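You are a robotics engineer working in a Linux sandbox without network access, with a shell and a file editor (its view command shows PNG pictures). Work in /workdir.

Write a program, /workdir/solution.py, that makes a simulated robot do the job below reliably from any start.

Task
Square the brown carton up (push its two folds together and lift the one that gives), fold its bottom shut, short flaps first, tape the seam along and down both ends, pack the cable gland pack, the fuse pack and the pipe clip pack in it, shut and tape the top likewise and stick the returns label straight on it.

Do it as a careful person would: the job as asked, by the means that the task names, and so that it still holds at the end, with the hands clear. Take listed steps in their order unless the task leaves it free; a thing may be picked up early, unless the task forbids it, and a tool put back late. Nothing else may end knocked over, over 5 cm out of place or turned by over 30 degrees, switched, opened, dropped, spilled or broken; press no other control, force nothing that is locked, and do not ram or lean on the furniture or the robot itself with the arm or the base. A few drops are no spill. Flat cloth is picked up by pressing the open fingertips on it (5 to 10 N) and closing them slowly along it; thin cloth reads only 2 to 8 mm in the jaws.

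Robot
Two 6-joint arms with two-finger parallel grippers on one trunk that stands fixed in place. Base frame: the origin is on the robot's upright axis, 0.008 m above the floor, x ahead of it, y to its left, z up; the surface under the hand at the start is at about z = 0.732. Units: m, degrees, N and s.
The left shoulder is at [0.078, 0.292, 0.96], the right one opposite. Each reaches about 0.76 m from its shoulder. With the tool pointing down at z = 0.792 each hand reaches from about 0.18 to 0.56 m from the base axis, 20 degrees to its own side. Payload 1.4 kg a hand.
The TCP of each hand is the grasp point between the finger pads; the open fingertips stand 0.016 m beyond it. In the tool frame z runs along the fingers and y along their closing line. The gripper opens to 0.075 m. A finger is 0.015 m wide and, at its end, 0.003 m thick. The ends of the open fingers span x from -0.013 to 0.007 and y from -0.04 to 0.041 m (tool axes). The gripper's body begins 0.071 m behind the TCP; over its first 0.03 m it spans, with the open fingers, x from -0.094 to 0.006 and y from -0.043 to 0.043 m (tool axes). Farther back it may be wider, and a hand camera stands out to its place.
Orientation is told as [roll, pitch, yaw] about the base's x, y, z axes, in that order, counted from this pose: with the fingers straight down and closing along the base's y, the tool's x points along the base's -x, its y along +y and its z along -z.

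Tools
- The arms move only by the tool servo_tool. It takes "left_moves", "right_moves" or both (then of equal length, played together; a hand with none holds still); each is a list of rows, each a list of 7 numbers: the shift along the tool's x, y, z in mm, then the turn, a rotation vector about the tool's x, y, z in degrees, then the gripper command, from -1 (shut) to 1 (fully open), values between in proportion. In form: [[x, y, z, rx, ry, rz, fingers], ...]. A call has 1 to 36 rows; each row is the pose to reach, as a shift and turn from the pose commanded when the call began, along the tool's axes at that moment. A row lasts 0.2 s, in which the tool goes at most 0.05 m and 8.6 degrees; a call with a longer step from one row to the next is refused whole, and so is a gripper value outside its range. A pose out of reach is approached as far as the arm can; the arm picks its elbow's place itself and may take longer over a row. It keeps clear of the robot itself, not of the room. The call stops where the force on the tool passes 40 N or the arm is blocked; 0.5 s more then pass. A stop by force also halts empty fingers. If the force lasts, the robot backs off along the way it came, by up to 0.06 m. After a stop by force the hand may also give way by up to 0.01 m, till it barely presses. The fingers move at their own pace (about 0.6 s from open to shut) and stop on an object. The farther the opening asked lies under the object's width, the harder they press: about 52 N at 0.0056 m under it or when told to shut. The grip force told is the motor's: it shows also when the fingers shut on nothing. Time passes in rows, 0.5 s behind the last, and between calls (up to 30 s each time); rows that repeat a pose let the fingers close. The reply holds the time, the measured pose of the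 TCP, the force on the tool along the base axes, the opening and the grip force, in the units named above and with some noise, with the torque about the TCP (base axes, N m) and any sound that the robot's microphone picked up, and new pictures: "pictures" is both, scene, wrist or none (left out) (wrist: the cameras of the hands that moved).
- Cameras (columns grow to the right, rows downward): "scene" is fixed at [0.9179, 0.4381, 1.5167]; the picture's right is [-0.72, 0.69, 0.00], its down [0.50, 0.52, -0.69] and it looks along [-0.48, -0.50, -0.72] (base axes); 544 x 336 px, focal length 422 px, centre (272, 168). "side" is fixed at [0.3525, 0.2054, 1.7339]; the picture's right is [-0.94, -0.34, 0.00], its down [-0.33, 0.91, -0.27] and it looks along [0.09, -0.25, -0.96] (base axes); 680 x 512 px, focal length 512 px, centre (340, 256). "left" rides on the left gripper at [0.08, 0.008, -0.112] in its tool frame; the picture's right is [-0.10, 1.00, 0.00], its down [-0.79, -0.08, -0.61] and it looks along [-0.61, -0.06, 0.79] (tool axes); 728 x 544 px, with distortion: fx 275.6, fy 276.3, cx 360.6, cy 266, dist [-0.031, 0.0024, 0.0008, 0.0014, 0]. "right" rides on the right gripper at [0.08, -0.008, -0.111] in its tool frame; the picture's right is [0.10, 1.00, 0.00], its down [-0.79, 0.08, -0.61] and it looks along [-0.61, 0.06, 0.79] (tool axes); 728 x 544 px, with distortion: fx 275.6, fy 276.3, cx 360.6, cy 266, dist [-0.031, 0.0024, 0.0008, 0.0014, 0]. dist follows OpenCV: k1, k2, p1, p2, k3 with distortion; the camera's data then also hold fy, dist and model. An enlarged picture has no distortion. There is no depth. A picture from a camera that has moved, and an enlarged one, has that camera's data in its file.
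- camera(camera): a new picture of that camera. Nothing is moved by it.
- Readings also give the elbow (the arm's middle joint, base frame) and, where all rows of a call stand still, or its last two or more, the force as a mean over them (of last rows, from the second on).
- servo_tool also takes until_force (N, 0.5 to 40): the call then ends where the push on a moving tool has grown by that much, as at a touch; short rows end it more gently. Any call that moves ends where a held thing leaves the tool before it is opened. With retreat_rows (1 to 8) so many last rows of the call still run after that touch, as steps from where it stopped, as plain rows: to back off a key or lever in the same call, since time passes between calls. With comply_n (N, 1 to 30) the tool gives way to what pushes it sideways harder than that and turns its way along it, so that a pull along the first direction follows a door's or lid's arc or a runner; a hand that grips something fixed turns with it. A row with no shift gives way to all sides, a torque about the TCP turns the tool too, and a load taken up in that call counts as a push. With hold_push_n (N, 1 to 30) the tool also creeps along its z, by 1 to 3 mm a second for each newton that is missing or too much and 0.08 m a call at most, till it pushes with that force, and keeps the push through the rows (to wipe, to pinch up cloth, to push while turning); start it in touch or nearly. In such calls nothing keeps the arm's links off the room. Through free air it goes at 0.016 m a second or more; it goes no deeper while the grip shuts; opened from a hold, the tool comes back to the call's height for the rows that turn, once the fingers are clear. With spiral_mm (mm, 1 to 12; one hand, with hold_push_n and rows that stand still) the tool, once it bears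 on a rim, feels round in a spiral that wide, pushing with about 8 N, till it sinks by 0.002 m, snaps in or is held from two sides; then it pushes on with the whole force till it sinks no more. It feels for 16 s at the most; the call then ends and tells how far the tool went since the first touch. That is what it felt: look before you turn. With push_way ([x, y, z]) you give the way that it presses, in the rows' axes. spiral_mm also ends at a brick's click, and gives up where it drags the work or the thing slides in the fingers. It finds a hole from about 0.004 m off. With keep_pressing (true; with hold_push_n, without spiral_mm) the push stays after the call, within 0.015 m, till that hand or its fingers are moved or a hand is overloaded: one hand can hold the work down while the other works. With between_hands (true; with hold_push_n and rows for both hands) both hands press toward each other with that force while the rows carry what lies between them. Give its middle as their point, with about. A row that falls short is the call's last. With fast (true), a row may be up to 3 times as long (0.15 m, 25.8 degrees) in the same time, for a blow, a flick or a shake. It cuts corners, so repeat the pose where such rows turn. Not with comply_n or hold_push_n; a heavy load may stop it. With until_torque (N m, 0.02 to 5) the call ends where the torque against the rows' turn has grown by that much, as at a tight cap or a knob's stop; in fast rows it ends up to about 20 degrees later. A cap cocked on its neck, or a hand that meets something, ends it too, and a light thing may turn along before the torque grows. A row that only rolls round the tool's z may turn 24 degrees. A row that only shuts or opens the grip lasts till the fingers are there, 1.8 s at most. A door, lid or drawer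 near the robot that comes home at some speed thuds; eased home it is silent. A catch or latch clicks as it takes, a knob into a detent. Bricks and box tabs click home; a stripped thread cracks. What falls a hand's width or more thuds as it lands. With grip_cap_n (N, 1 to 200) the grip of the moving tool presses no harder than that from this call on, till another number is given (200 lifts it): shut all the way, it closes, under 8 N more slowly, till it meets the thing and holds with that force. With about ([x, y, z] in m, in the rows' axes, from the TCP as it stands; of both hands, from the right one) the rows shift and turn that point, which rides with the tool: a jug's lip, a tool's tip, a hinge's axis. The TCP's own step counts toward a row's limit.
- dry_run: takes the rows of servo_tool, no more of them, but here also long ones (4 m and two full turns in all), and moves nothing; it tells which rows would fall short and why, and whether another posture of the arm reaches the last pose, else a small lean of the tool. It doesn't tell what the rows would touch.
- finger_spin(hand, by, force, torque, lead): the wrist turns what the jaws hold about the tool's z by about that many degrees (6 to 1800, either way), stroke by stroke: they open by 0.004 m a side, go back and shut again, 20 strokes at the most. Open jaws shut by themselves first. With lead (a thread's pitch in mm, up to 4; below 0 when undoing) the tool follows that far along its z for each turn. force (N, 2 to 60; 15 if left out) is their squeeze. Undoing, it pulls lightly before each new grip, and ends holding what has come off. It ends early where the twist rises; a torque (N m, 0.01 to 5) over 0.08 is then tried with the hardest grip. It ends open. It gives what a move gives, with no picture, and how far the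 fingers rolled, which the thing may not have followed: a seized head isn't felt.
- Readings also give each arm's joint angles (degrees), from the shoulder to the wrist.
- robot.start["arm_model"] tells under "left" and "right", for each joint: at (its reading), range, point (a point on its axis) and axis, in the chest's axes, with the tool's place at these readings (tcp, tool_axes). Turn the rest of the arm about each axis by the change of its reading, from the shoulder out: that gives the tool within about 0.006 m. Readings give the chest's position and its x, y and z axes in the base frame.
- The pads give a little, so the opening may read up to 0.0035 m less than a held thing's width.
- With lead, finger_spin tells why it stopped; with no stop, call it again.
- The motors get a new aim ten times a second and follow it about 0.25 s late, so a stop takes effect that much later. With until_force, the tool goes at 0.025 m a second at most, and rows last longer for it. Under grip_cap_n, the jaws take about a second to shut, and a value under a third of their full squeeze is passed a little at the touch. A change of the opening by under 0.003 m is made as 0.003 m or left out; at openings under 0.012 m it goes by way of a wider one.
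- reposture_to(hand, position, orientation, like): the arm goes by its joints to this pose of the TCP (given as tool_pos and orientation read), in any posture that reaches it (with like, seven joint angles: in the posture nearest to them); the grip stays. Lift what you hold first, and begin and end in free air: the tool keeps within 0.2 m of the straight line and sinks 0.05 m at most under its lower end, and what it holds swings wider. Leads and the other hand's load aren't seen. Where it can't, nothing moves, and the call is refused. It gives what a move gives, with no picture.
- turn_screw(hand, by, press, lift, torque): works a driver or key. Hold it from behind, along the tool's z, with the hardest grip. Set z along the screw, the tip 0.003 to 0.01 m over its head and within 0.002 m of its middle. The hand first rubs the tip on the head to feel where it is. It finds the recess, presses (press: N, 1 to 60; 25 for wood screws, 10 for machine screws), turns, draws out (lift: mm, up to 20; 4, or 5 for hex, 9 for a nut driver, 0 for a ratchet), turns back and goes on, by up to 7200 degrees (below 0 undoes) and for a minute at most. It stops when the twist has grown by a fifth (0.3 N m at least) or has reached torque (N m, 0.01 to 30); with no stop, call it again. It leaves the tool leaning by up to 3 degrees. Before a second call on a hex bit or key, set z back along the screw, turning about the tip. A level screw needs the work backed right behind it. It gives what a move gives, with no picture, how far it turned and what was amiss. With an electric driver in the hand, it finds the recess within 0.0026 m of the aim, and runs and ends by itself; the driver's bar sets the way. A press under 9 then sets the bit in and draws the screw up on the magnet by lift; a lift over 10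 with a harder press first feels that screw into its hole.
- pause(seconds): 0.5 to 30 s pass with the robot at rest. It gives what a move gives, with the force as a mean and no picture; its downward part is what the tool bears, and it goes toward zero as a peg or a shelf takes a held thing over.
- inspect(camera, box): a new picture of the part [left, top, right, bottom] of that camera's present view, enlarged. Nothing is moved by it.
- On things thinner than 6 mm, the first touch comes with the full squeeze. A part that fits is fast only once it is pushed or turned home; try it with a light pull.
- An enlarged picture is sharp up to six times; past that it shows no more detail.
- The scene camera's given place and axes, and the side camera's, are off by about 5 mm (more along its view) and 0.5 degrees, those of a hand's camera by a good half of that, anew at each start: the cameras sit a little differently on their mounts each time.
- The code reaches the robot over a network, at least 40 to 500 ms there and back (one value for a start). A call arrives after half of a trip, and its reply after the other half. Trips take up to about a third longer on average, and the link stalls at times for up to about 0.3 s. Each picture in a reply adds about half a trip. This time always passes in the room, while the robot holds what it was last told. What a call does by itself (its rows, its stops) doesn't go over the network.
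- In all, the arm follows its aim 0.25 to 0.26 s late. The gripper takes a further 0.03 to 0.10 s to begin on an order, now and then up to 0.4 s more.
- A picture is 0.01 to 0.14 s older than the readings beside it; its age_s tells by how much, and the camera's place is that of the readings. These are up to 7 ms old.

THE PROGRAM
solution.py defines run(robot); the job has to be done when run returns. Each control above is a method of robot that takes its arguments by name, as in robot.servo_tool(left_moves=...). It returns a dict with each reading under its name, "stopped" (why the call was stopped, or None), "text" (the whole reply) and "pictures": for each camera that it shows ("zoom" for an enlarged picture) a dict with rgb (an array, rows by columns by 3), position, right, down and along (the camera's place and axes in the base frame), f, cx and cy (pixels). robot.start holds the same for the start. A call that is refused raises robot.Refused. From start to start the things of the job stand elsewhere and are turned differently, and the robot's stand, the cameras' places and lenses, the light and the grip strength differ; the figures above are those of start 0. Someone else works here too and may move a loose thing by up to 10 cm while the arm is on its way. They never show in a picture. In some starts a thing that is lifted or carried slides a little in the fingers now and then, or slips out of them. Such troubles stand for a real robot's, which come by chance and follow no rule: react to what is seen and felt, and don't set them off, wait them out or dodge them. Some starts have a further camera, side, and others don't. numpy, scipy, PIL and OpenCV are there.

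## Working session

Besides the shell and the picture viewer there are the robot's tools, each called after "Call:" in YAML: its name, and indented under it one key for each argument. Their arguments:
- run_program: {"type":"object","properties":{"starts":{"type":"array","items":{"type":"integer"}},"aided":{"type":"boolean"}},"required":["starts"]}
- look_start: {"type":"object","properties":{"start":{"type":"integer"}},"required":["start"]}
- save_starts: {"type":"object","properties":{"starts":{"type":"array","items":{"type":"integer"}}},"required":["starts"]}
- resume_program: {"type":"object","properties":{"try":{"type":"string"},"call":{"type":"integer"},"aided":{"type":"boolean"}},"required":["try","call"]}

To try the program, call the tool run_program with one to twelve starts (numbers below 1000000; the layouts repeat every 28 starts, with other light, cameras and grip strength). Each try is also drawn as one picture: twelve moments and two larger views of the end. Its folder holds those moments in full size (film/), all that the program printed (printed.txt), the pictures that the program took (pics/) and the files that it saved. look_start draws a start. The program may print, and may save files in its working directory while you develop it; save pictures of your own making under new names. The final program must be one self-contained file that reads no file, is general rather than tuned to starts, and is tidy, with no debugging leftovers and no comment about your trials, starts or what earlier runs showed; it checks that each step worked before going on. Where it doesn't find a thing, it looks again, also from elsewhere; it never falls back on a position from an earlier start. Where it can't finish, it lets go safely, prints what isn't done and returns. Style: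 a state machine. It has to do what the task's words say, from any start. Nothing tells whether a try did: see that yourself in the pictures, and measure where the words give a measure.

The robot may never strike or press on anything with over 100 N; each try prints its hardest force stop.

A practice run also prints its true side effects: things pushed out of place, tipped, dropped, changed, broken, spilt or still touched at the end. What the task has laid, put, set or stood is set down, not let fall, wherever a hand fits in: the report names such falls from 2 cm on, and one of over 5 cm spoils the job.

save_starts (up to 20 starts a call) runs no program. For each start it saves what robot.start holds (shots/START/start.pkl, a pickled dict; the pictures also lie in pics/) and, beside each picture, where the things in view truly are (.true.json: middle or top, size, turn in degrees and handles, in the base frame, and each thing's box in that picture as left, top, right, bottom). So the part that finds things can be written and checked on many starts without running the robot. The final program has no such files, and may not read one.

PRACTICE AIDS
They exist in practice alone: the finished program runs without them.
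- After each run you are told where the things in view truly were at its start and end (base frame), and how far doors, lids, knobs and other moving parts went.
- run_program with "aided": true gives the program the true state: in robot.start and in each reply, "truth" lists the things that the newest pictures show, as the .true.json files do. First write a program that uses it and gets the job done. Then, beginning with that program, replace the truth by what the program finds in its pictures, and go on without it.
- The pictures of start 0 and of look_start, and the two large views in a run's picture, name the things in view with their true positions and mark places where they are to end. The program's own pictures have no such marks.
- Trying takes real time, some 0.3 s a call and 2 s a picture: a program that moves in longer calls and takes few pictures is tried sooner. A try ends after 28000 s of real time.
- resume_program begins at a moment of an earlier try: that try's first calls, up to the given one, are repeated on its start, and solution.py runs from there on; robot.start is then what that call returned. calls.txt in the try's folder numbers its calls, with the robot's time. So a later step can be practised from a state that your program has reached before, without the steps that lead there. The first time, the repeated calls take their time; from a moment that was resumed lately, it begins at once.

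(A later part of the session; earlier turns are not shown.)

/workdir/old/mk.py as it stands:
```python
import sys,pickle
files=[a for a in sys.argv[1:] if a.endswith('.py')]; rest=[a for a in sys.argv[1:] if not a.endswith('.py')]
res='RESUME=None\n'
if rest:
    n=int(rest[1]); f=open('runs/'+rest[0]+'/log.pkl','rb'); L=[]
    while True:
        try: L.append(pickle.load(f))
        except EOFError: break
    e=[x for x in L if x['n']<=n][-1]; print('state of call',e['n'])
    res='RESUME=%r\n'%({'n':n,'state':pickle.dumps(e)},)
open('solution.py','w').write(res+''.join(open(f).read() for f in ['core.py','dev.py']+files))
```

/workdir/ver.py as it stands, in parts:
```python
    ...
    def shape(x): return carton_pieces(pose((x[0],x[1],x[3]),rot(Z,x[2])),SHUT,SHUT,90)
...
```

Call:
run_program:
  starts: [579,580,581,582,583,584,585,586]

```text
start 579: the program ran to its end; ended at 1091 s after 729 calls; force stops 0; side effects: none; picture: runs/211_start579/film.png
truly, at the start (base frame, m): brown carton middle [0.483, -0.108, 0.74], turned -93.0 degrees; cable gland pack middle [0.333, 0.147, 0.758], turned -81.0 degrees; brown carton inside top [0.438, -0.106, 0.817], turned -93.0 degrees; fuse pack middle [0.45, 0.123, 0.748], turned -141.0 degrees; pipe clip pack middle [0.387, 0.307, 0.757], turned -129.0 degrees; returns label middle [0.557, 0.201, 0.813], turned -91.0 degrees; brown carton front bottom flap middle [0.394, -0.104, 0.74], turned to 0.0 degrees (shut 90.0, open 0.0); brown carton left bottom flap middle [0.399, -0.069, 0.747], turned to 0.0 degrees (shut 90.0, open 0.0); brown carton back bottom flap middle [0.387, -0.254, 0.749], turned to 0.0 degrees (shut 90.0, open 0.0); label feeder middle [0.583, 0.2, 0.776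], turned -91.0 degrees; brown carton left wall middle [0.484, -0.073, 0.747], turned to 2.0 degrees (shut 90.0, open 0.0); brown carton right bottom flap middle [0.389, -0.289, 0.743], turned to -0.0 degrees (shut 90.0, open 0.0); brown carton back wall middle [0.476, -0.258, 0.749], turned to 178.0 degrees (shut 90.0, open 0.0); brown carton right wall middle [0.474, -0.293, 0.743], turned to 2.0 degrees (shut 90.0, open 0.0); brown carton left top flap middle [0.569, -0.077, 0.747], turned to 0.0 degrees (shut 90.0, open 0.0); brown carton front top flap middle [0.571, -0.112, 0.74], turned to 0.0 degrees (shut 90.0, open 0.0)
truly, at the end (base frame, m): brown carton middle [0.489, -0.035, 0.791], turned -44.0 degrees; cable gland pack middle [0.495, -0.096, 0.765], turned -45.0 degrees; brown carton inside top [0.436, -0.09, 0.746], turned -44.0 degrees; fuse pack middle [0.475, -0.127, 0.795], turned 135.0 degrees; pipe clip pack middle [0.454, -0.148, 0.764], turned 137.0 degrees; returns label middle [0.459, -0.065, 0.844], turned -134.0 degrees; brown carton back top flap middle [0.413, -0.122, 0.841], turned to 90.2 degrees (shut 90.0, open 0.0); brown carton back wall middle [0.387, -0.15, 0.791], turned to 92.2 degrees (shut 90.0, open 0.0); brown carton right top flap middle [0.49, -0.144, 0.838], turned to 89.9 degrees (shut 90.0, open 0.0); brown carton left top flap middle [0.385, -0.041, 0.838], turned to 89.9 degrees (shut 90.0, open 0.0); brown carton front top flap middle [0.462, -0.063, 0.841], turned to 90.2 degrees (shut 90.0, open 0.0); brown carton right wall middle [0.518, -0.17, 0.791], turned to 87.8 degrees (shut 90.0, open 0.0); brown carton back bottom flap middle [0.413, -0.122, 0.74], turned to 90.0 degrees (shut 90.0, open 0.0); brown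 carton left wall middle [0.357, -0.015, 0.791], turned to 87.8 degrees (shut 90.0, open 0.0); label feeder middle [0.583, 0.2, 0.776], turned -91.0 degrees; brown carton left bottom flap middle [0.385, -0.041, 0.744], turned to 89.7 degrees (shut 90.0, open 0.0)
truly, parts that move: brown carton front bottom flap turns from 90 (shut) to 0 (open) degrees: 0 at the start, 0 to 90.3 on the way, 90 at the end; brown carton left bottom flap turns from 90 (shut) to 0 (open) degrees: 0 at the start, 0 to 116.8 on the way, 89.7 at the end; brown carton back bottom flap turns from 90 (shut) to 0 (open) degrees: 0 at the start, -7.9 to 90.3 on the way, 90 at the end; brown carton left wall turns from 90 (shut) to 0 (open) degrees: 2 at the start, 2 to 135 on the way, 87.8 at the end; brown carton right bottom flap turns from 90 (shut) to 0 (open) degrees: -0 at the start, -0 to 114.8 on the way, 89.7 at the end; brown carton back wall turns from 90 (shut) to 0 (open) degrees: 178 at the start, 45 to 178 on the way, 92.2 at the end; brown carton right wall turns from 90 (shut) to 0 (open) degrees: 2 at the start, 2 to 135 on the way, 87.8 at the end; brown carton left top flap turns from 90 (shut) to 0 (open) degrees: 0 at the start, 0 to 112.8 on the way, 89.9 at the end
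The job is done.

start 580: the program ran to its end; ended at 1065 s after 787 calls; force stops 0; side effects: none; picture: runs/211_start580/film.png
truly, at the start (base frame, m): brown carton middle [0.435, -0.019, 0.733], turned -68.0 degrees; cable gland pack middle [0.222, 0.295, 0.751], turned 113.0 degrees; brown carton inside top [0.394, -0.036, 0.81], turned -68.0 degrees; fuse pack middle [0.321, 0.326, 0.741], turned 40.0 degrees; pipe clip pack middle [0.415, 0.523, 0.75], turned 49.0 degrees; returns label middle [0.495, 0.363, 0.806], turned -74.0 degrees; brown carton left bottom flap middle [0.343, -0.019, 0.739], turned to 0.0 degrees (shut 90.0, open 0.0); brown carton front bottom flap middle [0.353, -0.053, 0.733], turned to 0.0 degrees (shut 90.0, open 0.0); brown carton left wall middle [0.422, 0.013, 0.739], turned to 2.0 degrees (shut 90.0, open 0.0); brown carton back bottom flap middle [0.41, -0.191, 0.742], turned to 0.0 degrees (shut 90.0, open 0.0); label feeder middle [0.519, 0.37, 0.769], turned -74.0 degrees; brown carton left top flap middle [0.5, 0.046, 0.739], turned to 0.0 degrees (shut 90.0, open 0.0); brown carton right bottom flap middle [0.427, -0.222, 0.736], turned to -0.0 degrees (shut 90.0, open 0.0); brown carton back wall middle [0.492, -0.158, 0.742], turned to 178.0 degrees (shut 90.0, open 0.0); brown carton front top flap middle [0.517, 0.015, 0.733], turned to 0.0 degrees (shut 90.0, open 0.0); brown carton right wall middle [0.506, -0.19, 0.736], turned to 2.0 degrees (shut 90.0, open 0.0)
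truly, at the end (base frame, m): brown carton middle [0.504, -0.04, 0.784], turned -43.0 degrees; cable gland pack middle [0.515, -0.1, 0.758], turned 133.0 degrees; brown carton inside top [0.451, -0.096, 0.739], turned -43.0 degrees; fuse pack middle [0.492, -0.132, 0.788], turned -44.0 degrees; pipe clip pack middle [0.458, -0.145, 0.757], turned -41.0 degrees; returns label middle [0.474, -0.068, 0.836], turned -134.0 degrees; brown carton back top flap middle [0.428, -0.127, 0.834], turned to 90.2 degrees (shut 90.0, open 0.0); brown carton back wall middle [0.402, -0.155, 0.784], turned to 92.0 degrees (shut 90.0, open 0.0); brown carton right top flap middle [0.506, -0.149, 0.83], turned to 90.0 degrees (shut 90.0, open 0.0); brown carton left top flap middle [0.4, -0.046, 0.83], turned to 90.0 degrees (shut 90.0, open 0.0); label feeder middle [0.52, 0.37, 0.769], turned -74.0 degrees; brown carton front top flap middle [0.478, -0.068, 0.834], turned to 90.3 degrees (shut 90.0, open 0.0); brown carton right wall middle [0.534, -0.174, 0.784], turned to 88.0 degrees (shut 90.0, open 0.0); brown carton back bottom flap middle [0.428, -0.127, 0.733], turned to 90.0 degrees (shut 90.0, open 0.0); brown carton left wall middle [0.371, -0.021, 0.784], turned to 88.0 degrees (shut 90.0, open 0.0); brown carton left bottom flap middle [0.4, -0.046, 0.737], turned to 89.7 degrees (shut 90.0, open 0.0)
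truly, parts that move: brown carton left bottom flap turns from 90 (shut) to 0 (open) degrees: 0 at the start, 0 to 118.5 on the way, 89.7 at the end; brown carton front bottom flap turns from 90 (shut) to 0 (open) degrees: 0 at the start, -4.4 to 90.3 on the way, 90 at the end; brown carton left wall turns from 90 (shut) to 0 (open) degrees: 2 at the start, 2 to 135 on the way, 88 at the end; brown carton back bottom flap turns from 90 (shut) to 0 (open) degrees: 0 at the start, -15.9 to 90.3 on the way, 90 at the end; brown carton left top flap turns from 90 (shut) to 0 (open) degrees: 0 at the start, 0 to 116.9 on the way, 90 at the end; brown carton right bottom flap turns from 90 (shut) to 0 (open) degrees: -0 at the start, -0 to 110.6 on the way, 89.7 at the end; brown carton back wall turns from 90 (shut) to 0 (open) degrees: 178 at the start, 45 to 178 on the way, 92 at the end; brown carton front top flap turns from 90 (shut) to 0 (open) degrees: 0 at the start, -8.8 to 90.3 on the way, 90.3 at the end
take_pack: the left arm has no room
take_pack: the fuse pack lies awkwardly
The job is done.

start 581: the program ran to its end; ended at 954 s after 720 calls; force stops 0; side effects: none; picture: runs/211_start581/film.png
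truly, at the start (base frame, m): brown carton middle [0.396, -0.005, 0.734], turned -69.0 degrees; cable gland pack middle [0.306, 0.358, 0.752], turned -68.0 degrees; brown carton inside top [0.354, -0.021, 0.81], turned -69.0 degrees; fuse pack middle [0.484, 0.485, 0.742], turned -54.0 degrees; pipe clip pack middle [0.546, 0.209, 0.751], turned 132.0 degrees; returns label middle [0.544, 0.347, 0.807], turned -82.0 degrees; brown carton left bottom flap middle [0.304, -0.003, 0.74], turned to 0.0 degrees (shut 90.0, open 0.0); brown carton front bottom flap middle [0.313, -0.037, 0.734], turned to 0.0 degrees (shut 90.0, open 0.0); brown carton left wall middle [0.383, 0.028, 0.74], turned to 2.0 degrees (shut 90.0, open 0.0); brown carton back bottom flap middle [0.368, -0.177, 0.743], turned to 0.0 degrees (shut 90.0, open 0.0); brown carton left top flap middle [0.462, 0.058, 0.74], turned to 0.0 degrees (shut 90.0, open 0.0); brown carton front top flap middle [0.479, 0.027, 0.734], turned to 0.0 degrees (shut 90.0, open 0.0); brown carton back wall middle [0.45, -0.145, 0.743], turned to 178.0 degrees (shut 90.0, open 0.0); brown carton right bottom flap middle [0.384, -0.208, 0.736], turned to -0.0 degrees (shut 90.0, open 0.0); label feeder middle [0.569, 0.351, 0.769], turned -82.0 degrees; brown carton back top flap middle [0.533, -0.113, 0.743], turned to 0.0 degrees (shut 90.0, open 0.0)
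truly, at the end (base frame, m): brown carton middle [0.5, -0.034, 0.784], turned -44.0 degrees; cable gland pack middle [0.509, -0.091, 0.759], turned -51.0 degrees; brown carton inside top [0.447, -0.089, 0.74], turned -44.0 degrees; fuse pack middle [0.488, -0.125, 0.788], turned -44.0 degrees; pipe clip pack middle [0.454, -0.139, 0.758], turned 136.0 degrees; returns label middle [0.469, -0.064, 0.837], turned -134.0 degrees; brown carton back top flap middle [0.424, -0.121, 0.835], turned to 90.2 degrees (shut 90.0, open 0.0); brown carton back wall middle [0.398, -0.148, 0.784], turned to 91.9 degrees (shut 90.0, open 0.0); brown carton right top flap middle [0.502, -0.143, 0.831], turned to 90.0 degrees (shut 90.0, open 0.0); brown carton left top flap middle [0.397, -0.04, 0.831], turned to 90.0 degrees (shut 90.0, open 0.0); brown carton front top flap middle [0.474, -0.062, 0.835], turned to 90.3 degrees (shut 90.0, open 0.0); brown carton right wall middle [0.53, -0.168, 0.784], turned to 88.1 degrees (shut 90.0, open 0.0); brown carton back bottom flap middle [0.424, -0.121, 0.734], turned to 90.0 degrees (shut 90.0, open 0.0); label feeder middle [0.569, 0.351, 0.769], turned -82.0 degrees; brown carton left wall middle [0.368, -0.014, 0.784], turned to 88.1 degrees (shut 90.0, open 0.0); brown carton left bottom flap middle [0.397, -0.04, 0.737], turned to 89.7 degrees (shut 90.0, open 0.0)
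truly, parts that move: brown carton left bottom flap turns from 90 (shut) to 0 (open) degrees: 0 at the start, 0 to 116.7 on the way, 89.7 at the end; brown carton front bottom flap turns from 90 (shut) to 0 (open) degrees: 0 at the start, -2.1 to 90.3 on the way, 90 at the end; brown carton left wall turns from 90 (shut) to 0 (open) degrees: 2 at the start, 2 to 135 on the way, 88.1 at the end; brown carton back bottom flap turns from 90 (shut) to 0 (open) degrees: 0 at the start, -16 to 90.3 on the way, 90 at the end; brown carton left top flap turns from 90 (shut) to 0 (open) degrees: 0 at the start, 0 to 118.5 on the way, 90 at the end; brown carton front top flap turns from 90 (shut) to 0 (open) degrees: 0 at the start, -8.7 to 90.3 on the way, 90.3 at the end; brown carton back wall turns from 90 (shut) to 0 (open) degrees: 178 at the start, 45 to 178 on the way, 91.9 at the end; brown carton right bottom flap turns from 90 (shut) to 0 (open) degrees: -0 at the start, -0 to 110.3 on the way, 89.7 at the end
The job is done.

start 582: the program ran to its end; ended at 1041 s after 752 calls; force stops 0; side effects: none; picture: runs/211_start582/film.png
truly, at the start (base frame, m): brown carton middle [0.388, 0.018, 0.738], turned -83.0 degrees; cable gland pack middle [0.335, 0.222, 0.756], turned -67.0 degrees; brown carton inside top [0.344, 0.013, 0.815], turned -83.0 degrees; fuse pack middle [0.437, 0.198, 0.746], turned -172.0 degrees; pipe clip pack middle [0.287, 0.366, 0.755], turned -46.0 degrees; returns label middle [0.553, 0.252, 0.811], turned -97.0 degrees; brown carton left bottom flap middle [0.299, 0.043, 0.745], turned to 0.0 degrees (shut 90.0, open 0.0); brown carton front bottom flap middle [0.3, 0.007, 0.738], turned to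 0.0 degrees (shut 90.0, open 0.0); brown carton left wall middle [0.384, 0.053, 0.745], turned to 2.0 degrees (shut 90.0, open 0.0); brown carton back bottom flap middle [0.318, -0.141, 0.747], turned to 0.0 degrees (shut 90.0, open 0.0); brown carton back wall middle [0.406, -0.131, 0.747], turned to 178.0 degrees (shut 90.0, open 0.0); brown carton left top flap middle [0.468, 0.063, 0.745], turned to 0.0 degrees (shut 90.0, open 0.0); brown carton front top flap middle [0.476, 0.029, 0.738], turned to 0.0 degrees (shut 90.0, open 0.0); brown carton back top flap middle [0.494, -0.12, 0.747], turned to 0.0 degrees (shut 90.0, open 0.0); label feeder middle [0.579, 0.249, 0.774], turned -97.0 degrees
truly, at the end (base frame, m): brown carton middle [0.487, -0.023, 0.789], turned -43.0 degrees; cable gland pack middle [0.498, -0.081, 0.763], turned -47.0 degrees; brown carton inside top [0.435, -0.08, 0.744], turned -43.0 degrees; fuse pack middle [0.473, -0.114, 0.793], turned 135.0 degrees; pipe clip pack middle [0.45, -0.137, 0.762], turned -41.0 degrees; returns label middle [0.459, -0.06, 0.841], turned -132.0 degrees; brown carton back top flap middle [0.413, -0.112, 0.839], turned to 90.2 degrees (shut 90.0, open 0.0); brown carton back wall middle [0.387, -0.14, 0.789], turned to 92.1 degrees (shut 90.0, open 0.0); brown carton right top flap middle [0.491, -0.132, 0.835], turned to 90.0 degrees (shut 90.0, open 0.0); brown carton left top flap middle [0.384, -0.031, 0.835], turned to 90.0 degrees (shut 90.0, open 0.0); brown carton front top flap middle [0.462, -0.051, 0.839], turned to 90.3 degrees (shut 90.0, open 0.0); brown carton right wall middle [0.519, -0.158, 0.789], turned to 87.9 degrees (shut 90.0, open 0.0); brown carton back bottom flap middle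 [0.413, -0.112, 0.738], turned to 90.0 degrees (shut 90.0, open 0.0); label feeder middle [0.579, 0.249, 0.774], turned -97.0 degrees; brown carton left wall middle [0.355, -0.006, 0.789], turned to 87.9 degrees (shut 90.0, open 0.0); brown carton left bottom flap middle [0.384, -0.031, 0.742], turned to 89.7 degrees (shut 90.0, open 0.0)
truly, parts that move: brown carton left bottom flap turns from 90 (shut) to 0 (open) degrees: 0 at the start, 0 to 110.1 on the way, 89.7 at the end; brown carton front bottom flap turns from 90 (shut) to 0 (open) degrees: 0 at the start, 0 to 90.3 on the way, 90 at the end; brown carton left wall turns from 90 (shut) to 0 (open) degrees: 2 at the start, 2 to 135 on the way, 87.9 at the end; brown carton back bottom flap turns from 90 (shut) to 0 (open) degrees: 0 at the start, -9.1 to 90.3 on the way, 90 at the end; brown carton back wall turns from 90 (shut) to 0 (open) degrees: 178 at the start, 45 to 178 on the way, 92.1 at the end; brown carton left top flap turns from 90 (shut) to 0 (open) degrees: 0 at the start, 0 to 117.4 on the way, 90 at the end; brown carton front top flap turns from 90 (shut) to 0 (open) degrees: 0 at the start, -9.5 to 90.3 on the way, 90.3 at the end; brown carton back top flap turns from 90 (shut) to 0 (open) degrees: 0 at the start, -0.4 to 90.3 on the way, 90.2 at the end
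turn_gun: an arm has been stopped
The job is done.

start 583: the program ran to its end; ended at 1081 s after 792 calls; force stops 0; side effects: none; picture: runs/211_start583/film.png
truly, at the start (base frame, m): brown carton middle [0.535, 0.078, 0.742], turned -111.0 degrees; cable gland pack middle [0.325, 0.29, 0.76], turned -86.0 degrees; brown carton inside top [0.493, 0.094, 0.818], turned -111.0 degrees; fuse pack middle [0.514, 0.427, 0.75], turned 118.0 degrees; pipe clip pack middle [0.372, 0.435, 0.759], turned -1.0 degrees; returns label middle [0.554, 0.307, 0.815], turned -88.0 degrees; brown carton back bottom flap middle [0.398, -0.03, 0.751], turned to 0.0 degrees (shut 90.0, open 0.0); brown carton right bottom flap middle [0.389, -0.064, 0.744], turned to -0.0 degrees (shut 90.0, open 0.0); brown carton front bottom flap middle [0.452, 0.11, 0.742], turned to 0.0 degrees (shut 90.0, open 0.0); brown carton back wall middle [0.481, -0.062, 0.751], turned to 178.0 degrees (shut 90.0, open 0.0); brown carton left bottom flap middle [0.468, 0.142, 0.748], turned to 0.0 degrees (shut 90.0, open 0.0); brown carton left wall middle [0.548, 0.111, 0.748], turned to 2.0 degrees (shut 90.0, open 0.0); brown carton back top flap middle [0.564, -0.094, 0.751], turned to 0.0 degrees (shut 90.0, open 0.0); label feeder middle [0.58, 0.308, 0.777], turned -88.0 degrees; brown carton front top flap middle [0.618, 0.046, 0.742], turned to 0.0 degrees (shut 90.0, open 0.0); brown carton left top flap middle [0.627, 0.08, 0.748], turned to 0.0 degrees (shut 90.0, open 0.0)
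truly, at the end (base frame, m): brown carton middle [0.488, -0.032, 0.792], turned -44.0 degrees; cable gland pack middle [0.497, -0.09, 0.767], turned -51.0 degrees; brown carton inside top [0.435, -0.088, 0.748], turned -44.0 degrees; fuse pack middle [0.478, -0.127, 0.797], turned 134.0 degrees; pipe clip pack middle [0.445, -0.142, 0.766], turned -41.0 degrees; returns label middle [0.457, -0.062, 0.845], turned -134.0 degrees; brown carton back top flap middle [0.412, -0.12, 0.843], turned to 90.2 degrees (shut 90.0, open 0.0); brown carton back wall middle [0.385, -0.147, 0.792], turned to 92.1 degrees (shut 90.0, open 0.0); brown carton right top flap middle [0.489, -0.142, 0.839], turned to 90.0 degrees (shut 90.0, open 0.0); brown carton left top flap middle [0.384, -0.038, 0.839], turned to 90.0 degrees (shut 90.0, open 0.0); brown carton front top flap middle [0.461, -0.06, 0.843], turned to 90.3 degrees (shut 90.0, open 0.0); brown carton right wall middle [0.517, -0.167, 0.792], turned to 87.9 degrees (shut 90.0, open 0.0); blue tape gun middle [0.494, -0.402, 0.769], turned 11.0 degrees; brown carton back bottom flap middle [0.412, -0.12, 0.742], turned to 90.0 degrees (shut 90.0, open 0.0); brown carton left wall middle [0.355, -0.013, 0.792], turned to 87.9 degrees (shut 90.0, open 0.0); label feeder middle [0.58, 0.308, 0.777], turned -88.0 degrees
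truly, parts that move: brown carton back bottom flap turns from 90 (shut) to 0 (open) degrees: 0 at the start, -9.5 to 90.3 on the way, 90 at the end; brown carton right bottom flap turns from 90 (shut) to 0 (open) degrees: -0 at the start, -0 to 114.2 on the way, 89.7 at the end; brown carton front bottom flap turns from 90 (shut) to 0 (open) degrees: 0 at the start, -2.8 to 90.3 on the way, 90 at the end; brown carton back wall turns from 90 (shut) to 0 (open) degrees: 178 at the start, 45 to 178 on the way, 92.1 at the end; brown carton left bottom flap turns from 90 (shut) to 0 (open) degrees: 0 at the start, 0 to 117.5 on the way, 89.7 at the end; brown carton left wall turns from 90 (shut) to 0 (open) degrees: 2 at the start, 2 to 135 on the way, 87.9 at the end; brown carton back top flap turns from 90 (shut) to 0 (open) degrees: 0 at the start, 0 to 90.3 on the way, 90.2 at the end; brown carton front top flap turns from 90 (shut) to 0 (open) degrees: 0 at the start, -9.5 to 90.3 on the way, 90.3 at the end
stow_pack: an arm has been stopped
The job is done.

start 584: the program ran to its end; ended at 1385 s after 1058 calls; force stops 0; side effects: none; picture: runs/211_start584/film.png
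truly, at the start (base frame, m): brown carton middle [0.454, -0.152, 0.749], turned -105.0 degrees; cable gland pack middle [0.396, 0.11, 0.767], turned 42.0 degrees; brown carton inside top [0.411, -0.141, 0.825], turned -105.0 degrees; fuse pack middle [0.518, 0.082, 0.757], turned -155.0 degrees; pipe clip pack middle [0.602, 0.24, 0.766], turned 135.0 degrees; returns label middle [0.697, 0.076, 0.822], turned -109.0 degrees; brown carton front bottom flap middle [0.368, -0.13, 0.749], turned to 0.0 degrees (shut 90.0, open 0.0); brown carton left bottom flap middle [0.38, -0.097, 0.755], turned to 0.0 degrees (shut 90.0, open 0.0); brown carton back bottom flap middle [0.33, -0.275, 0.758], turned to 0.0 degrees (shut 90.0, open 0.0); brown carton left wall middle [0.463, -0.118, 0.755], turned to 2.0 degrees (shut 90.0, open 0.0); brown carton back wall middle [0.415, -0.297, 0.758], turned to 178.0 degrees (shut 90.0, open 0.0); brown carton left top flap middle [0.545, -0.14, 0.755], turned to 0.0 degrees (shut 90.0, open 0.0); brown carton front top flap middle [0.54, -0.175, 0.749], turned to 0.0 degrees (shut 90.0, open 0.0); brown carton back top flap middle [0.501, -0.32, 0.758], turned to 0.0 degrees (shut 90.0, open 0.0)
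truly, at the end (base frame, m): brown carton middle [0.499, -0.035, 0.799], turned -43.0 degrees; cable gland pack middle [0.508, -0.096, 0.774], turned -44.0 degrees; brown carton inside top [0.447, -0.092, 0.755], turned -43.0 degrees; fuse pack middle [0.486, -0.128, 0.803], turned 137.0 degrees; pipe clip pack middle [0.459, -0.147, 0.773], turned 139.0 degrees; returns label middle [0.469, -0.064, 0.852], turned -132.0 degrees; brown carton back top flap middle [0.424, -0.124, 0.85], turned to 90.2 degrees (shut 90.0, open 0.0); brown carton back wall middle [0.398, -0.152, 0.799], turned to 92.1 degrees (shut 90.0, open 0.0); brown carton right top flap middle [0.502, -0.145, 0.846], turned to 90.0 degrees (shut 90.0, open 0.0); brown carton left top flap middle [0.395, -0.043, 0.846], turned to 90.0 degrees (shut 90.0, open 0.0); brown carton front top flap middle [0.473, -0.063, 0.85], turned to 90.3 degrees (shut 90.0, open 0.0); brown carton right wall middle [0.531, -0.17, 0.799], turned to 87.9 degrees (shut 90.0, open 0.0); brown carton back bottom flap middle [0.424, -0.124, 0.749], turned to 90.0 degrees (shut 90.0, open 0.0); brown carton left wall middle [0.366, -0.018, 0.799], turned to 87.9 degrees (shut 90.0, open 0.0); brown carton left bottom flap middle [0.395, -0.043, 0.752], turned to 89.7 degrees (shut 90.0, open 0.0); blue tape gun middle [0.474, -0.525, 0.776], turned -20.0 degrees
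truly, parts that move: brown carton front bottom flap turns from 90 (shut) to 0 (open) degrees: 0 at the start, -1.2 to 90.3 on the way, 90 at the end; brown carton left bottom flap turns from 90 (shut) to 0 (open) degrees: 0 at the start, 0 to 116.1 on the way, 89.7 at the end; brown carton back bottom flap turns from 90 (shut) to 0 (open) degrees: 0 at the start, -8.1 to 90.3 on the way, 90 at the end; brown carton left wall turns from 90 (shut) to 0 (open) degrees: 2 at the start, 2 to 135 on the way, 87.9 at the end; brown carton back wall turns from 90 (shut) to 0 (open) degrees: 178 at the start, 45 to 178 on the way, 92.1 at the end; brown carton left top flap turns from 90 (shut) to 0 (open) degrees: 0 at the start, 0 to 116.4 on the way, 90 at the end; brown carton front top flap turns from 90 (shut) to 0 (open) degrees: 0 at the start, -8.4 to 90.3 on the way, 90.3 at the end; brown carton back top flap turns from 90 (shut) to 0 (open) degrees: 0 at the start, -0.2 to 90.3 on the way, 90.2 at the end
finish_tape: the tape has torn on the way
start_tape: an arm has been stopped
finish_tape: the tape has torn on the way
The job is done.

start 585: the program ran to its end; ended at 948 s after 707 calls; force stops 0; side effects: none; picture: runs/211_start585/film.png
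truly, at the start (base frame, m): brown carton middle [0.392, -0.165, 0.749], turned -102.0 degrees; cable gland pack middle [0.598, 0.221, 0.767], turned 178.0 degrees; brown carton inside top [0.348, -0.155, 0.825], turned -102.0 degrees; fuse pack middle [0.456, -0.01, 0.757], turned -13.0 degrees; pipe clip pack middle [0.581, 0.022, 0.766], turned 168.0 degrees; returns label middle [0.698, -0.005, 0.822], turned -101.0 degrees; brown carton back bottom flap middle [0.273, -0.293, 0.758], turned to 0.0 degrees (shut 90.0, open 0.0); brown carton back wall middle [0.36, -0.311, 0.758], turned to 178.0 degrees (shut 90.0, open 0.0); brown carton front bottom flap middle [0.305, -0.146, 0.749], turned to 0.0 degrees (shut 90.0, open 0.0); brown carton left bottom flap middle [0.316, -0.112, 0.755], turned to 0.0 degrees (shut 90.0, open 0.0); brown carton left wall middle [0.399, -0.13, 0.755], turned to 2.0 degrees (shut 90.0, open 0.0); brown carton right bottom flap middle [0.27, -0.328, 0.751], turned to -0.0 degrees (shut 90.0, open 0.0); brown carton right wall middle [0.353, -0.346, 0.751], turned to 2.0 degrees (shut 90.0, open 0.0); brown carton back top flap middle [0.447, -0.33, 0.758], turned to 0.0 degrees (shut 90.0, open 0.0); brown carton front top flap middle [0.479, -0.183, 0.749], turned to 0.0 degrees (shut 90.0, open 0.0); brown carton left top flap middle [0.482, -0.148, 0.755], turned to 0.0 degrees (shut 90.0, open 0.0)
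truly, at the end (base frame, m): brown carton middle [0.503, -0.051, 0.799], turned -43.0 degrees; cable gland pack middle [0.509, -0.106, 0.774], turned 130.0 degrees; brown carton inside top [0.45, -0.106, 0.755], turned -43.0 degrees; fuse pack middle [0.491, -0.139, 0.803], turned -46.0 degrees; pipe clip pack middle [0.463, -0.159, 0.773], turned 138.0 degrees; returns label middle [0.475, -0.085, 0.852], turned -134.0 degrees; brown carton back top flap middle [0.427, -0.138, 0.85], turned to 90.2 degrees (shut 90.0, open 0.0); brown carton back wall middle [0.401, -0.166, 0.799], turned to 91.9 degrees (shut 90.0, open 0.0); brown carton right top flap middle [0.505, -0.16, 0.846], turned to 90.0 degrees (shut 90.0, open 0.0); brown carton left top flap middle [0.399, -0.057, 0.846], turned to 90.0 degrees (shut 90.0, open 0.0); brown carton front top flap middle [0.477, -0.078, 0.85], turned to 90.3 degrees (shut 90.0, open 0.0); brown carton right wall middle [0.533, -0.185, 0.799], turned to 88.1 degrees (shut 90.0, open 0.0); brown carton back bottom flap middle [0.427, -0.138, 0.749], turned to 90.0 degrees (shut 90.0, open 0.0); brown carton left wall middle [0.371, -0.031, 0.799], turned to 88.1 degrees (shut 90.0, open 0.0); brown carton left bottom flap middle [0.399, -0.057, 0.752], turned to 89.7 degrees (shut 90.0, open 0.0); brown carton front bottom flap middle [0.477, -0.078, 0.749], turned to 90.0 degrees (shut 90.0, open 0.0)
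truly, parts that move: brown carton back bottom flap turns from 90 (shut) to 0 (open) degrees: 0 at the start, -12.8 to 90.3 on the way, 90 at the end; brown carton back wall turns from 90 (shut) to 0 (open) degrees: 178 at the start, 45 to 178 on the way, 91.9 at the end; brown carton front bottom flap turns from 90 (shut) to 0 (open) degrees: 0 at the start, -2.4 to 90.3 on the way, 90 at the end; brown carton left bottom flap turns from 90 (shut) to 0 (open) degrees: 0 at the start, 0 to 113.5 on the way, 89.7 at the end; brown carton left wall turns from 90 (shut) to 0 (open) degrees: 2 at the start, 2 to 135 on the way, 88.1 at the end; brown carton right bottom flap turns from 90 (shut) to 0 (open) degrees: -0 at the start, -0 to 113.3 on the way, 89.7 at the end; brown carton right wall turns from 90 (shut) to 0 (open) degrees: 2 at the start, 2 to 135 on the way, 88.1 at the end; brown carton back top flap turns from 90 (shut) to 0 (open) degrees: 0 at the start, -1 to 90.3 on the way, 90.2 at the end
The job is done.

start 586: the program ran to its end; ended at 1166 s after 718 calls; force stops 0; side effects: none; picture: runs/211_start586/film.png
truly, at the start (base frame, m): brown carton middle [0.381, -0.164, 0.742], turned -8.0 degrees; cable gland pack middle [0.314, 0.105, 0.76], turned -75.0 degrees; brown carton inside top [0.374, -0.208, 0.818], turned -8.0 degrees; fuse pack middle [0.479, 0.254, 0.75], turned 36.0 degrees; pipe clip pack middle [0.45, 0.106, 0.759], turned 132.0 degrees; returns label middle [0.563, 0.1, 0.815], turned -89.0 degrees; brown carton left wall middle [0.346, -0.159, 0.748], turned to 2.0 degrees (shut 90.0, open 0.0); brown carton left top flap middle [0.358, -0.075, 0.748], turned to 0.0 degrees (shut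 90.0, open 0.0); brown carton left bottom flap middle [0.334, -0.243, 0.748], turned to 0.0 degrees (shut 90.0, open 0.0); brown carton front top flap middle [0.393, -0.076, 0.742], turned to 0.0 degrees (shut 90.0, open 0.0); brown carton front bottom flap middle [0.368, -0.252, 0.742], turned to 0.0 degrees (shut 90.0, open 0.0); brown carton back wall middle [0.529, -0.186, 0.751], turned to 178.0 degrees (shut 90.0, open 0.0); brown carton back top flap middle [0.542, -0.098, 0.751], turned to 0.0 degrees (shut 90.0, open 0.0); brown carton back bottom flap middle [0.516, -0.274, 0.751], turned to 0.0 degrees (shut 90.0, open 0.0); brown carton right top flap middle [0.576, -0.107, 0.744], turned to -0.0 degrees (shut 90.0, open 0.0); brown carton right bottom flap middle [0.552, -0.275, 0.744], turned to -0.0 degrees (shut 90.0, open 0.0)
truly, at the end (base frame, m): brown carton middle [0.48, -0.043, 0.792], turned -41.0 degrees; cable gland pack middle [0.494, -0.097, 0.767], turned -44.0 degrees; brown carton inside top [0.429, -0.101, 0.748], turned -41.0 degrees; fuse pack middle [0.47, -0.136, 0.796], turned -43.0 degrees; pipe clip pack middle [0.456, -0.164, 0.766], turned 141.0 degrees; returns label middle [0.457, -0.077, 0.845], turned -130.0 degrees; brown carton back top flap middle [0.408, -0.134, 0.843], turned to 90.2 degrees (shut 90.0, open 0.0); brown carton back wall middle [0.383, -0.162, 0.792], turned to 92.1 degrees (shut 90.0, open 0.0); brown carton right top flap middle [0.486, -0.152, 0.839], turned to 90.0 degrees (shut 90.0, open 0.0); brown carton left top flap middle [0.377, -0.053, 0.839], turned to 90.0 degrees (shut 90.0, open 0.0); brown carton front top flap middle [0.455, -0.072, 0.843], turned to 90.3 degrees (shut 90.0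, open 0.0); brown carton right wall middle [0.516, -0.176, 0.792], turned to 87.9 degrees (shut 90.0, open 0.0); brown carton back bottom flap middle [0.408, -0.134, 0.742], turned to 90.0 degrees (shut 90.0, open 0.0); brown carton left wall middle [0.347, -0.03, 0.792], turned to 87.9 degrees (shut 90.0, open 0.0); brown carton left bottom flap middle [0.377, -0.053, 0.745], turned to 89.7 degrees (shut 90.0, open 0.0); brown carton front bottom flap middle [0.455, -0.072, 0.742], turned to 90.0 degrees (shut 90.0, open 0.0)
truly, parts that move: brown carton left wall turns from 90 (shut) to 0 (open) degrees: 2 at the start, 2 to 135 on the way, 87.9 at the end; brown carton left top flap turns from 90 (shut) to 0 (open) degrees: 0 at the start, 0 to 118.2 on the way, 90 at the end; brown carton left bottom flap turns from 90 (shut) to 0 (open) degrees: 0 at the start, 0 to 114.5 on the way, 89.7 at the end; brown carton front top flap turns from 90 (shut) to 0 (open) degrees: 0 at the start, -8 to 90.3 on the way, 90.3 at the end; brown carton front bottom flap turns from 90 (shut) to 0 (open) degrees: 0 at the start, -1.1 to 90.3 on the way, 90 at the end; brown carton back wall turns from 90 (shut) to 0 (open) degrees: 178 at the start, 45 to 178 on the way, 92.1 at the end; brown carton back top flap turns from 90 (shut) to 0 (open) degrees: 0 at the start, -0.3 to 90.3 on the way, 90.2 at the end; brown carton back bottom flap turns from 90 (shut) to 0 (open) degrees: 0 at the start, -12.1 to 90.3 on the way, 90 at the end
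The job is done.
```

```bash
cd /workdir && cmp solution.py old/final_211.py && echo final-in-place; timeout 120 python3 ver.py 211; python3 - <<'E'
import cv2,numpy as np
I=[cv2.imread('v/'+n) for n in ('m.png','m210.png','m209.png')]; w=max(i.shape[1] for i in I)
cv2.imwrite('v/all.png',np.vstack([np.pad(i,((0,0),(0,w-i.shape[1]),(0,0))) for i in I]))
E
```

```text
final-in-place
```

View /workdir/v/all.png

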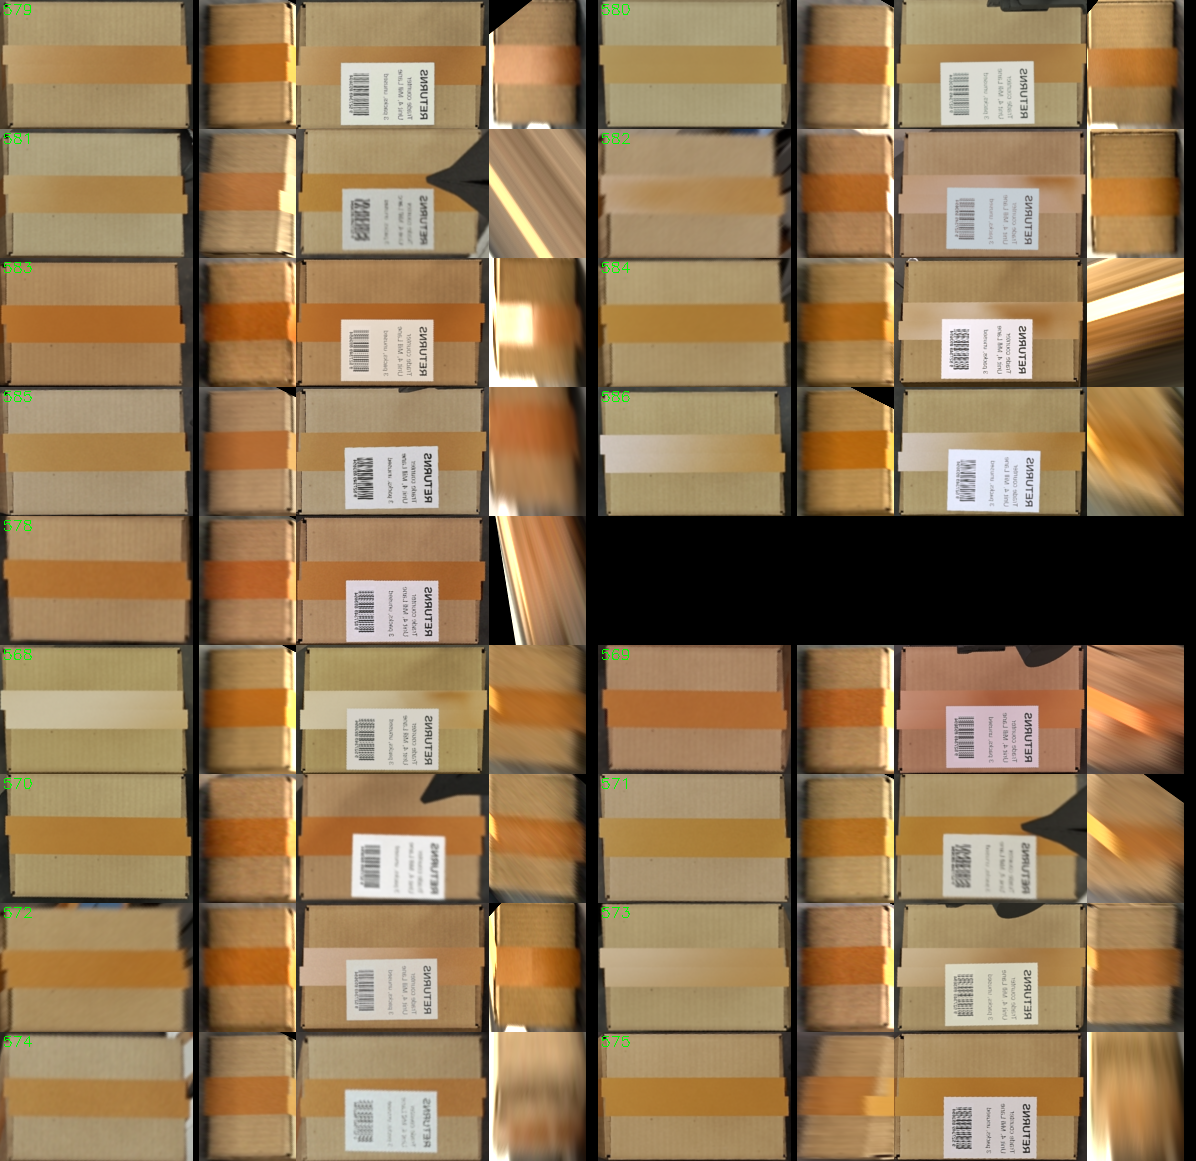

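View /workdir/runs/211_start584/film.png

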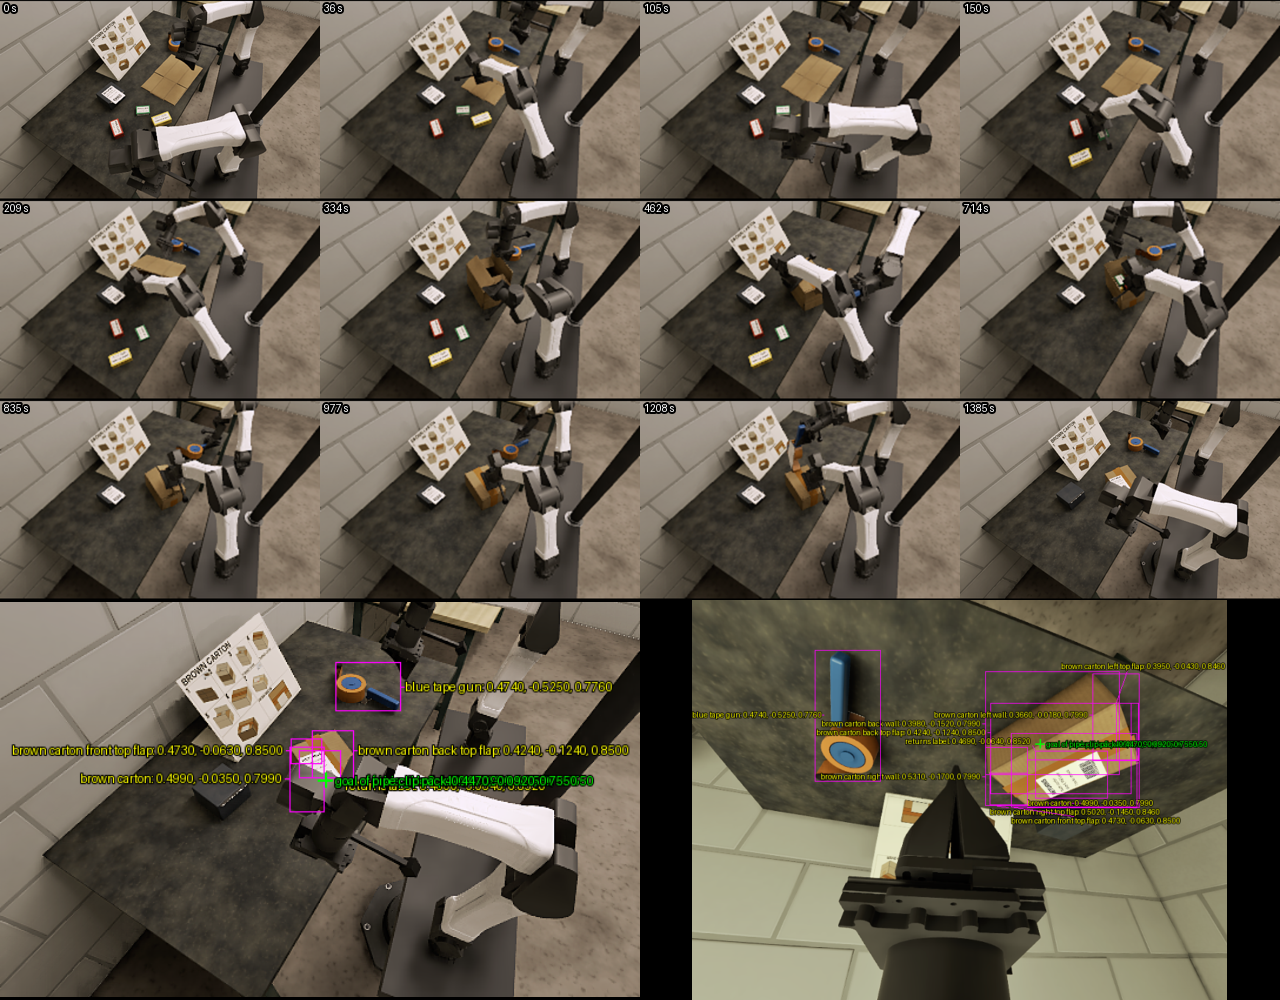

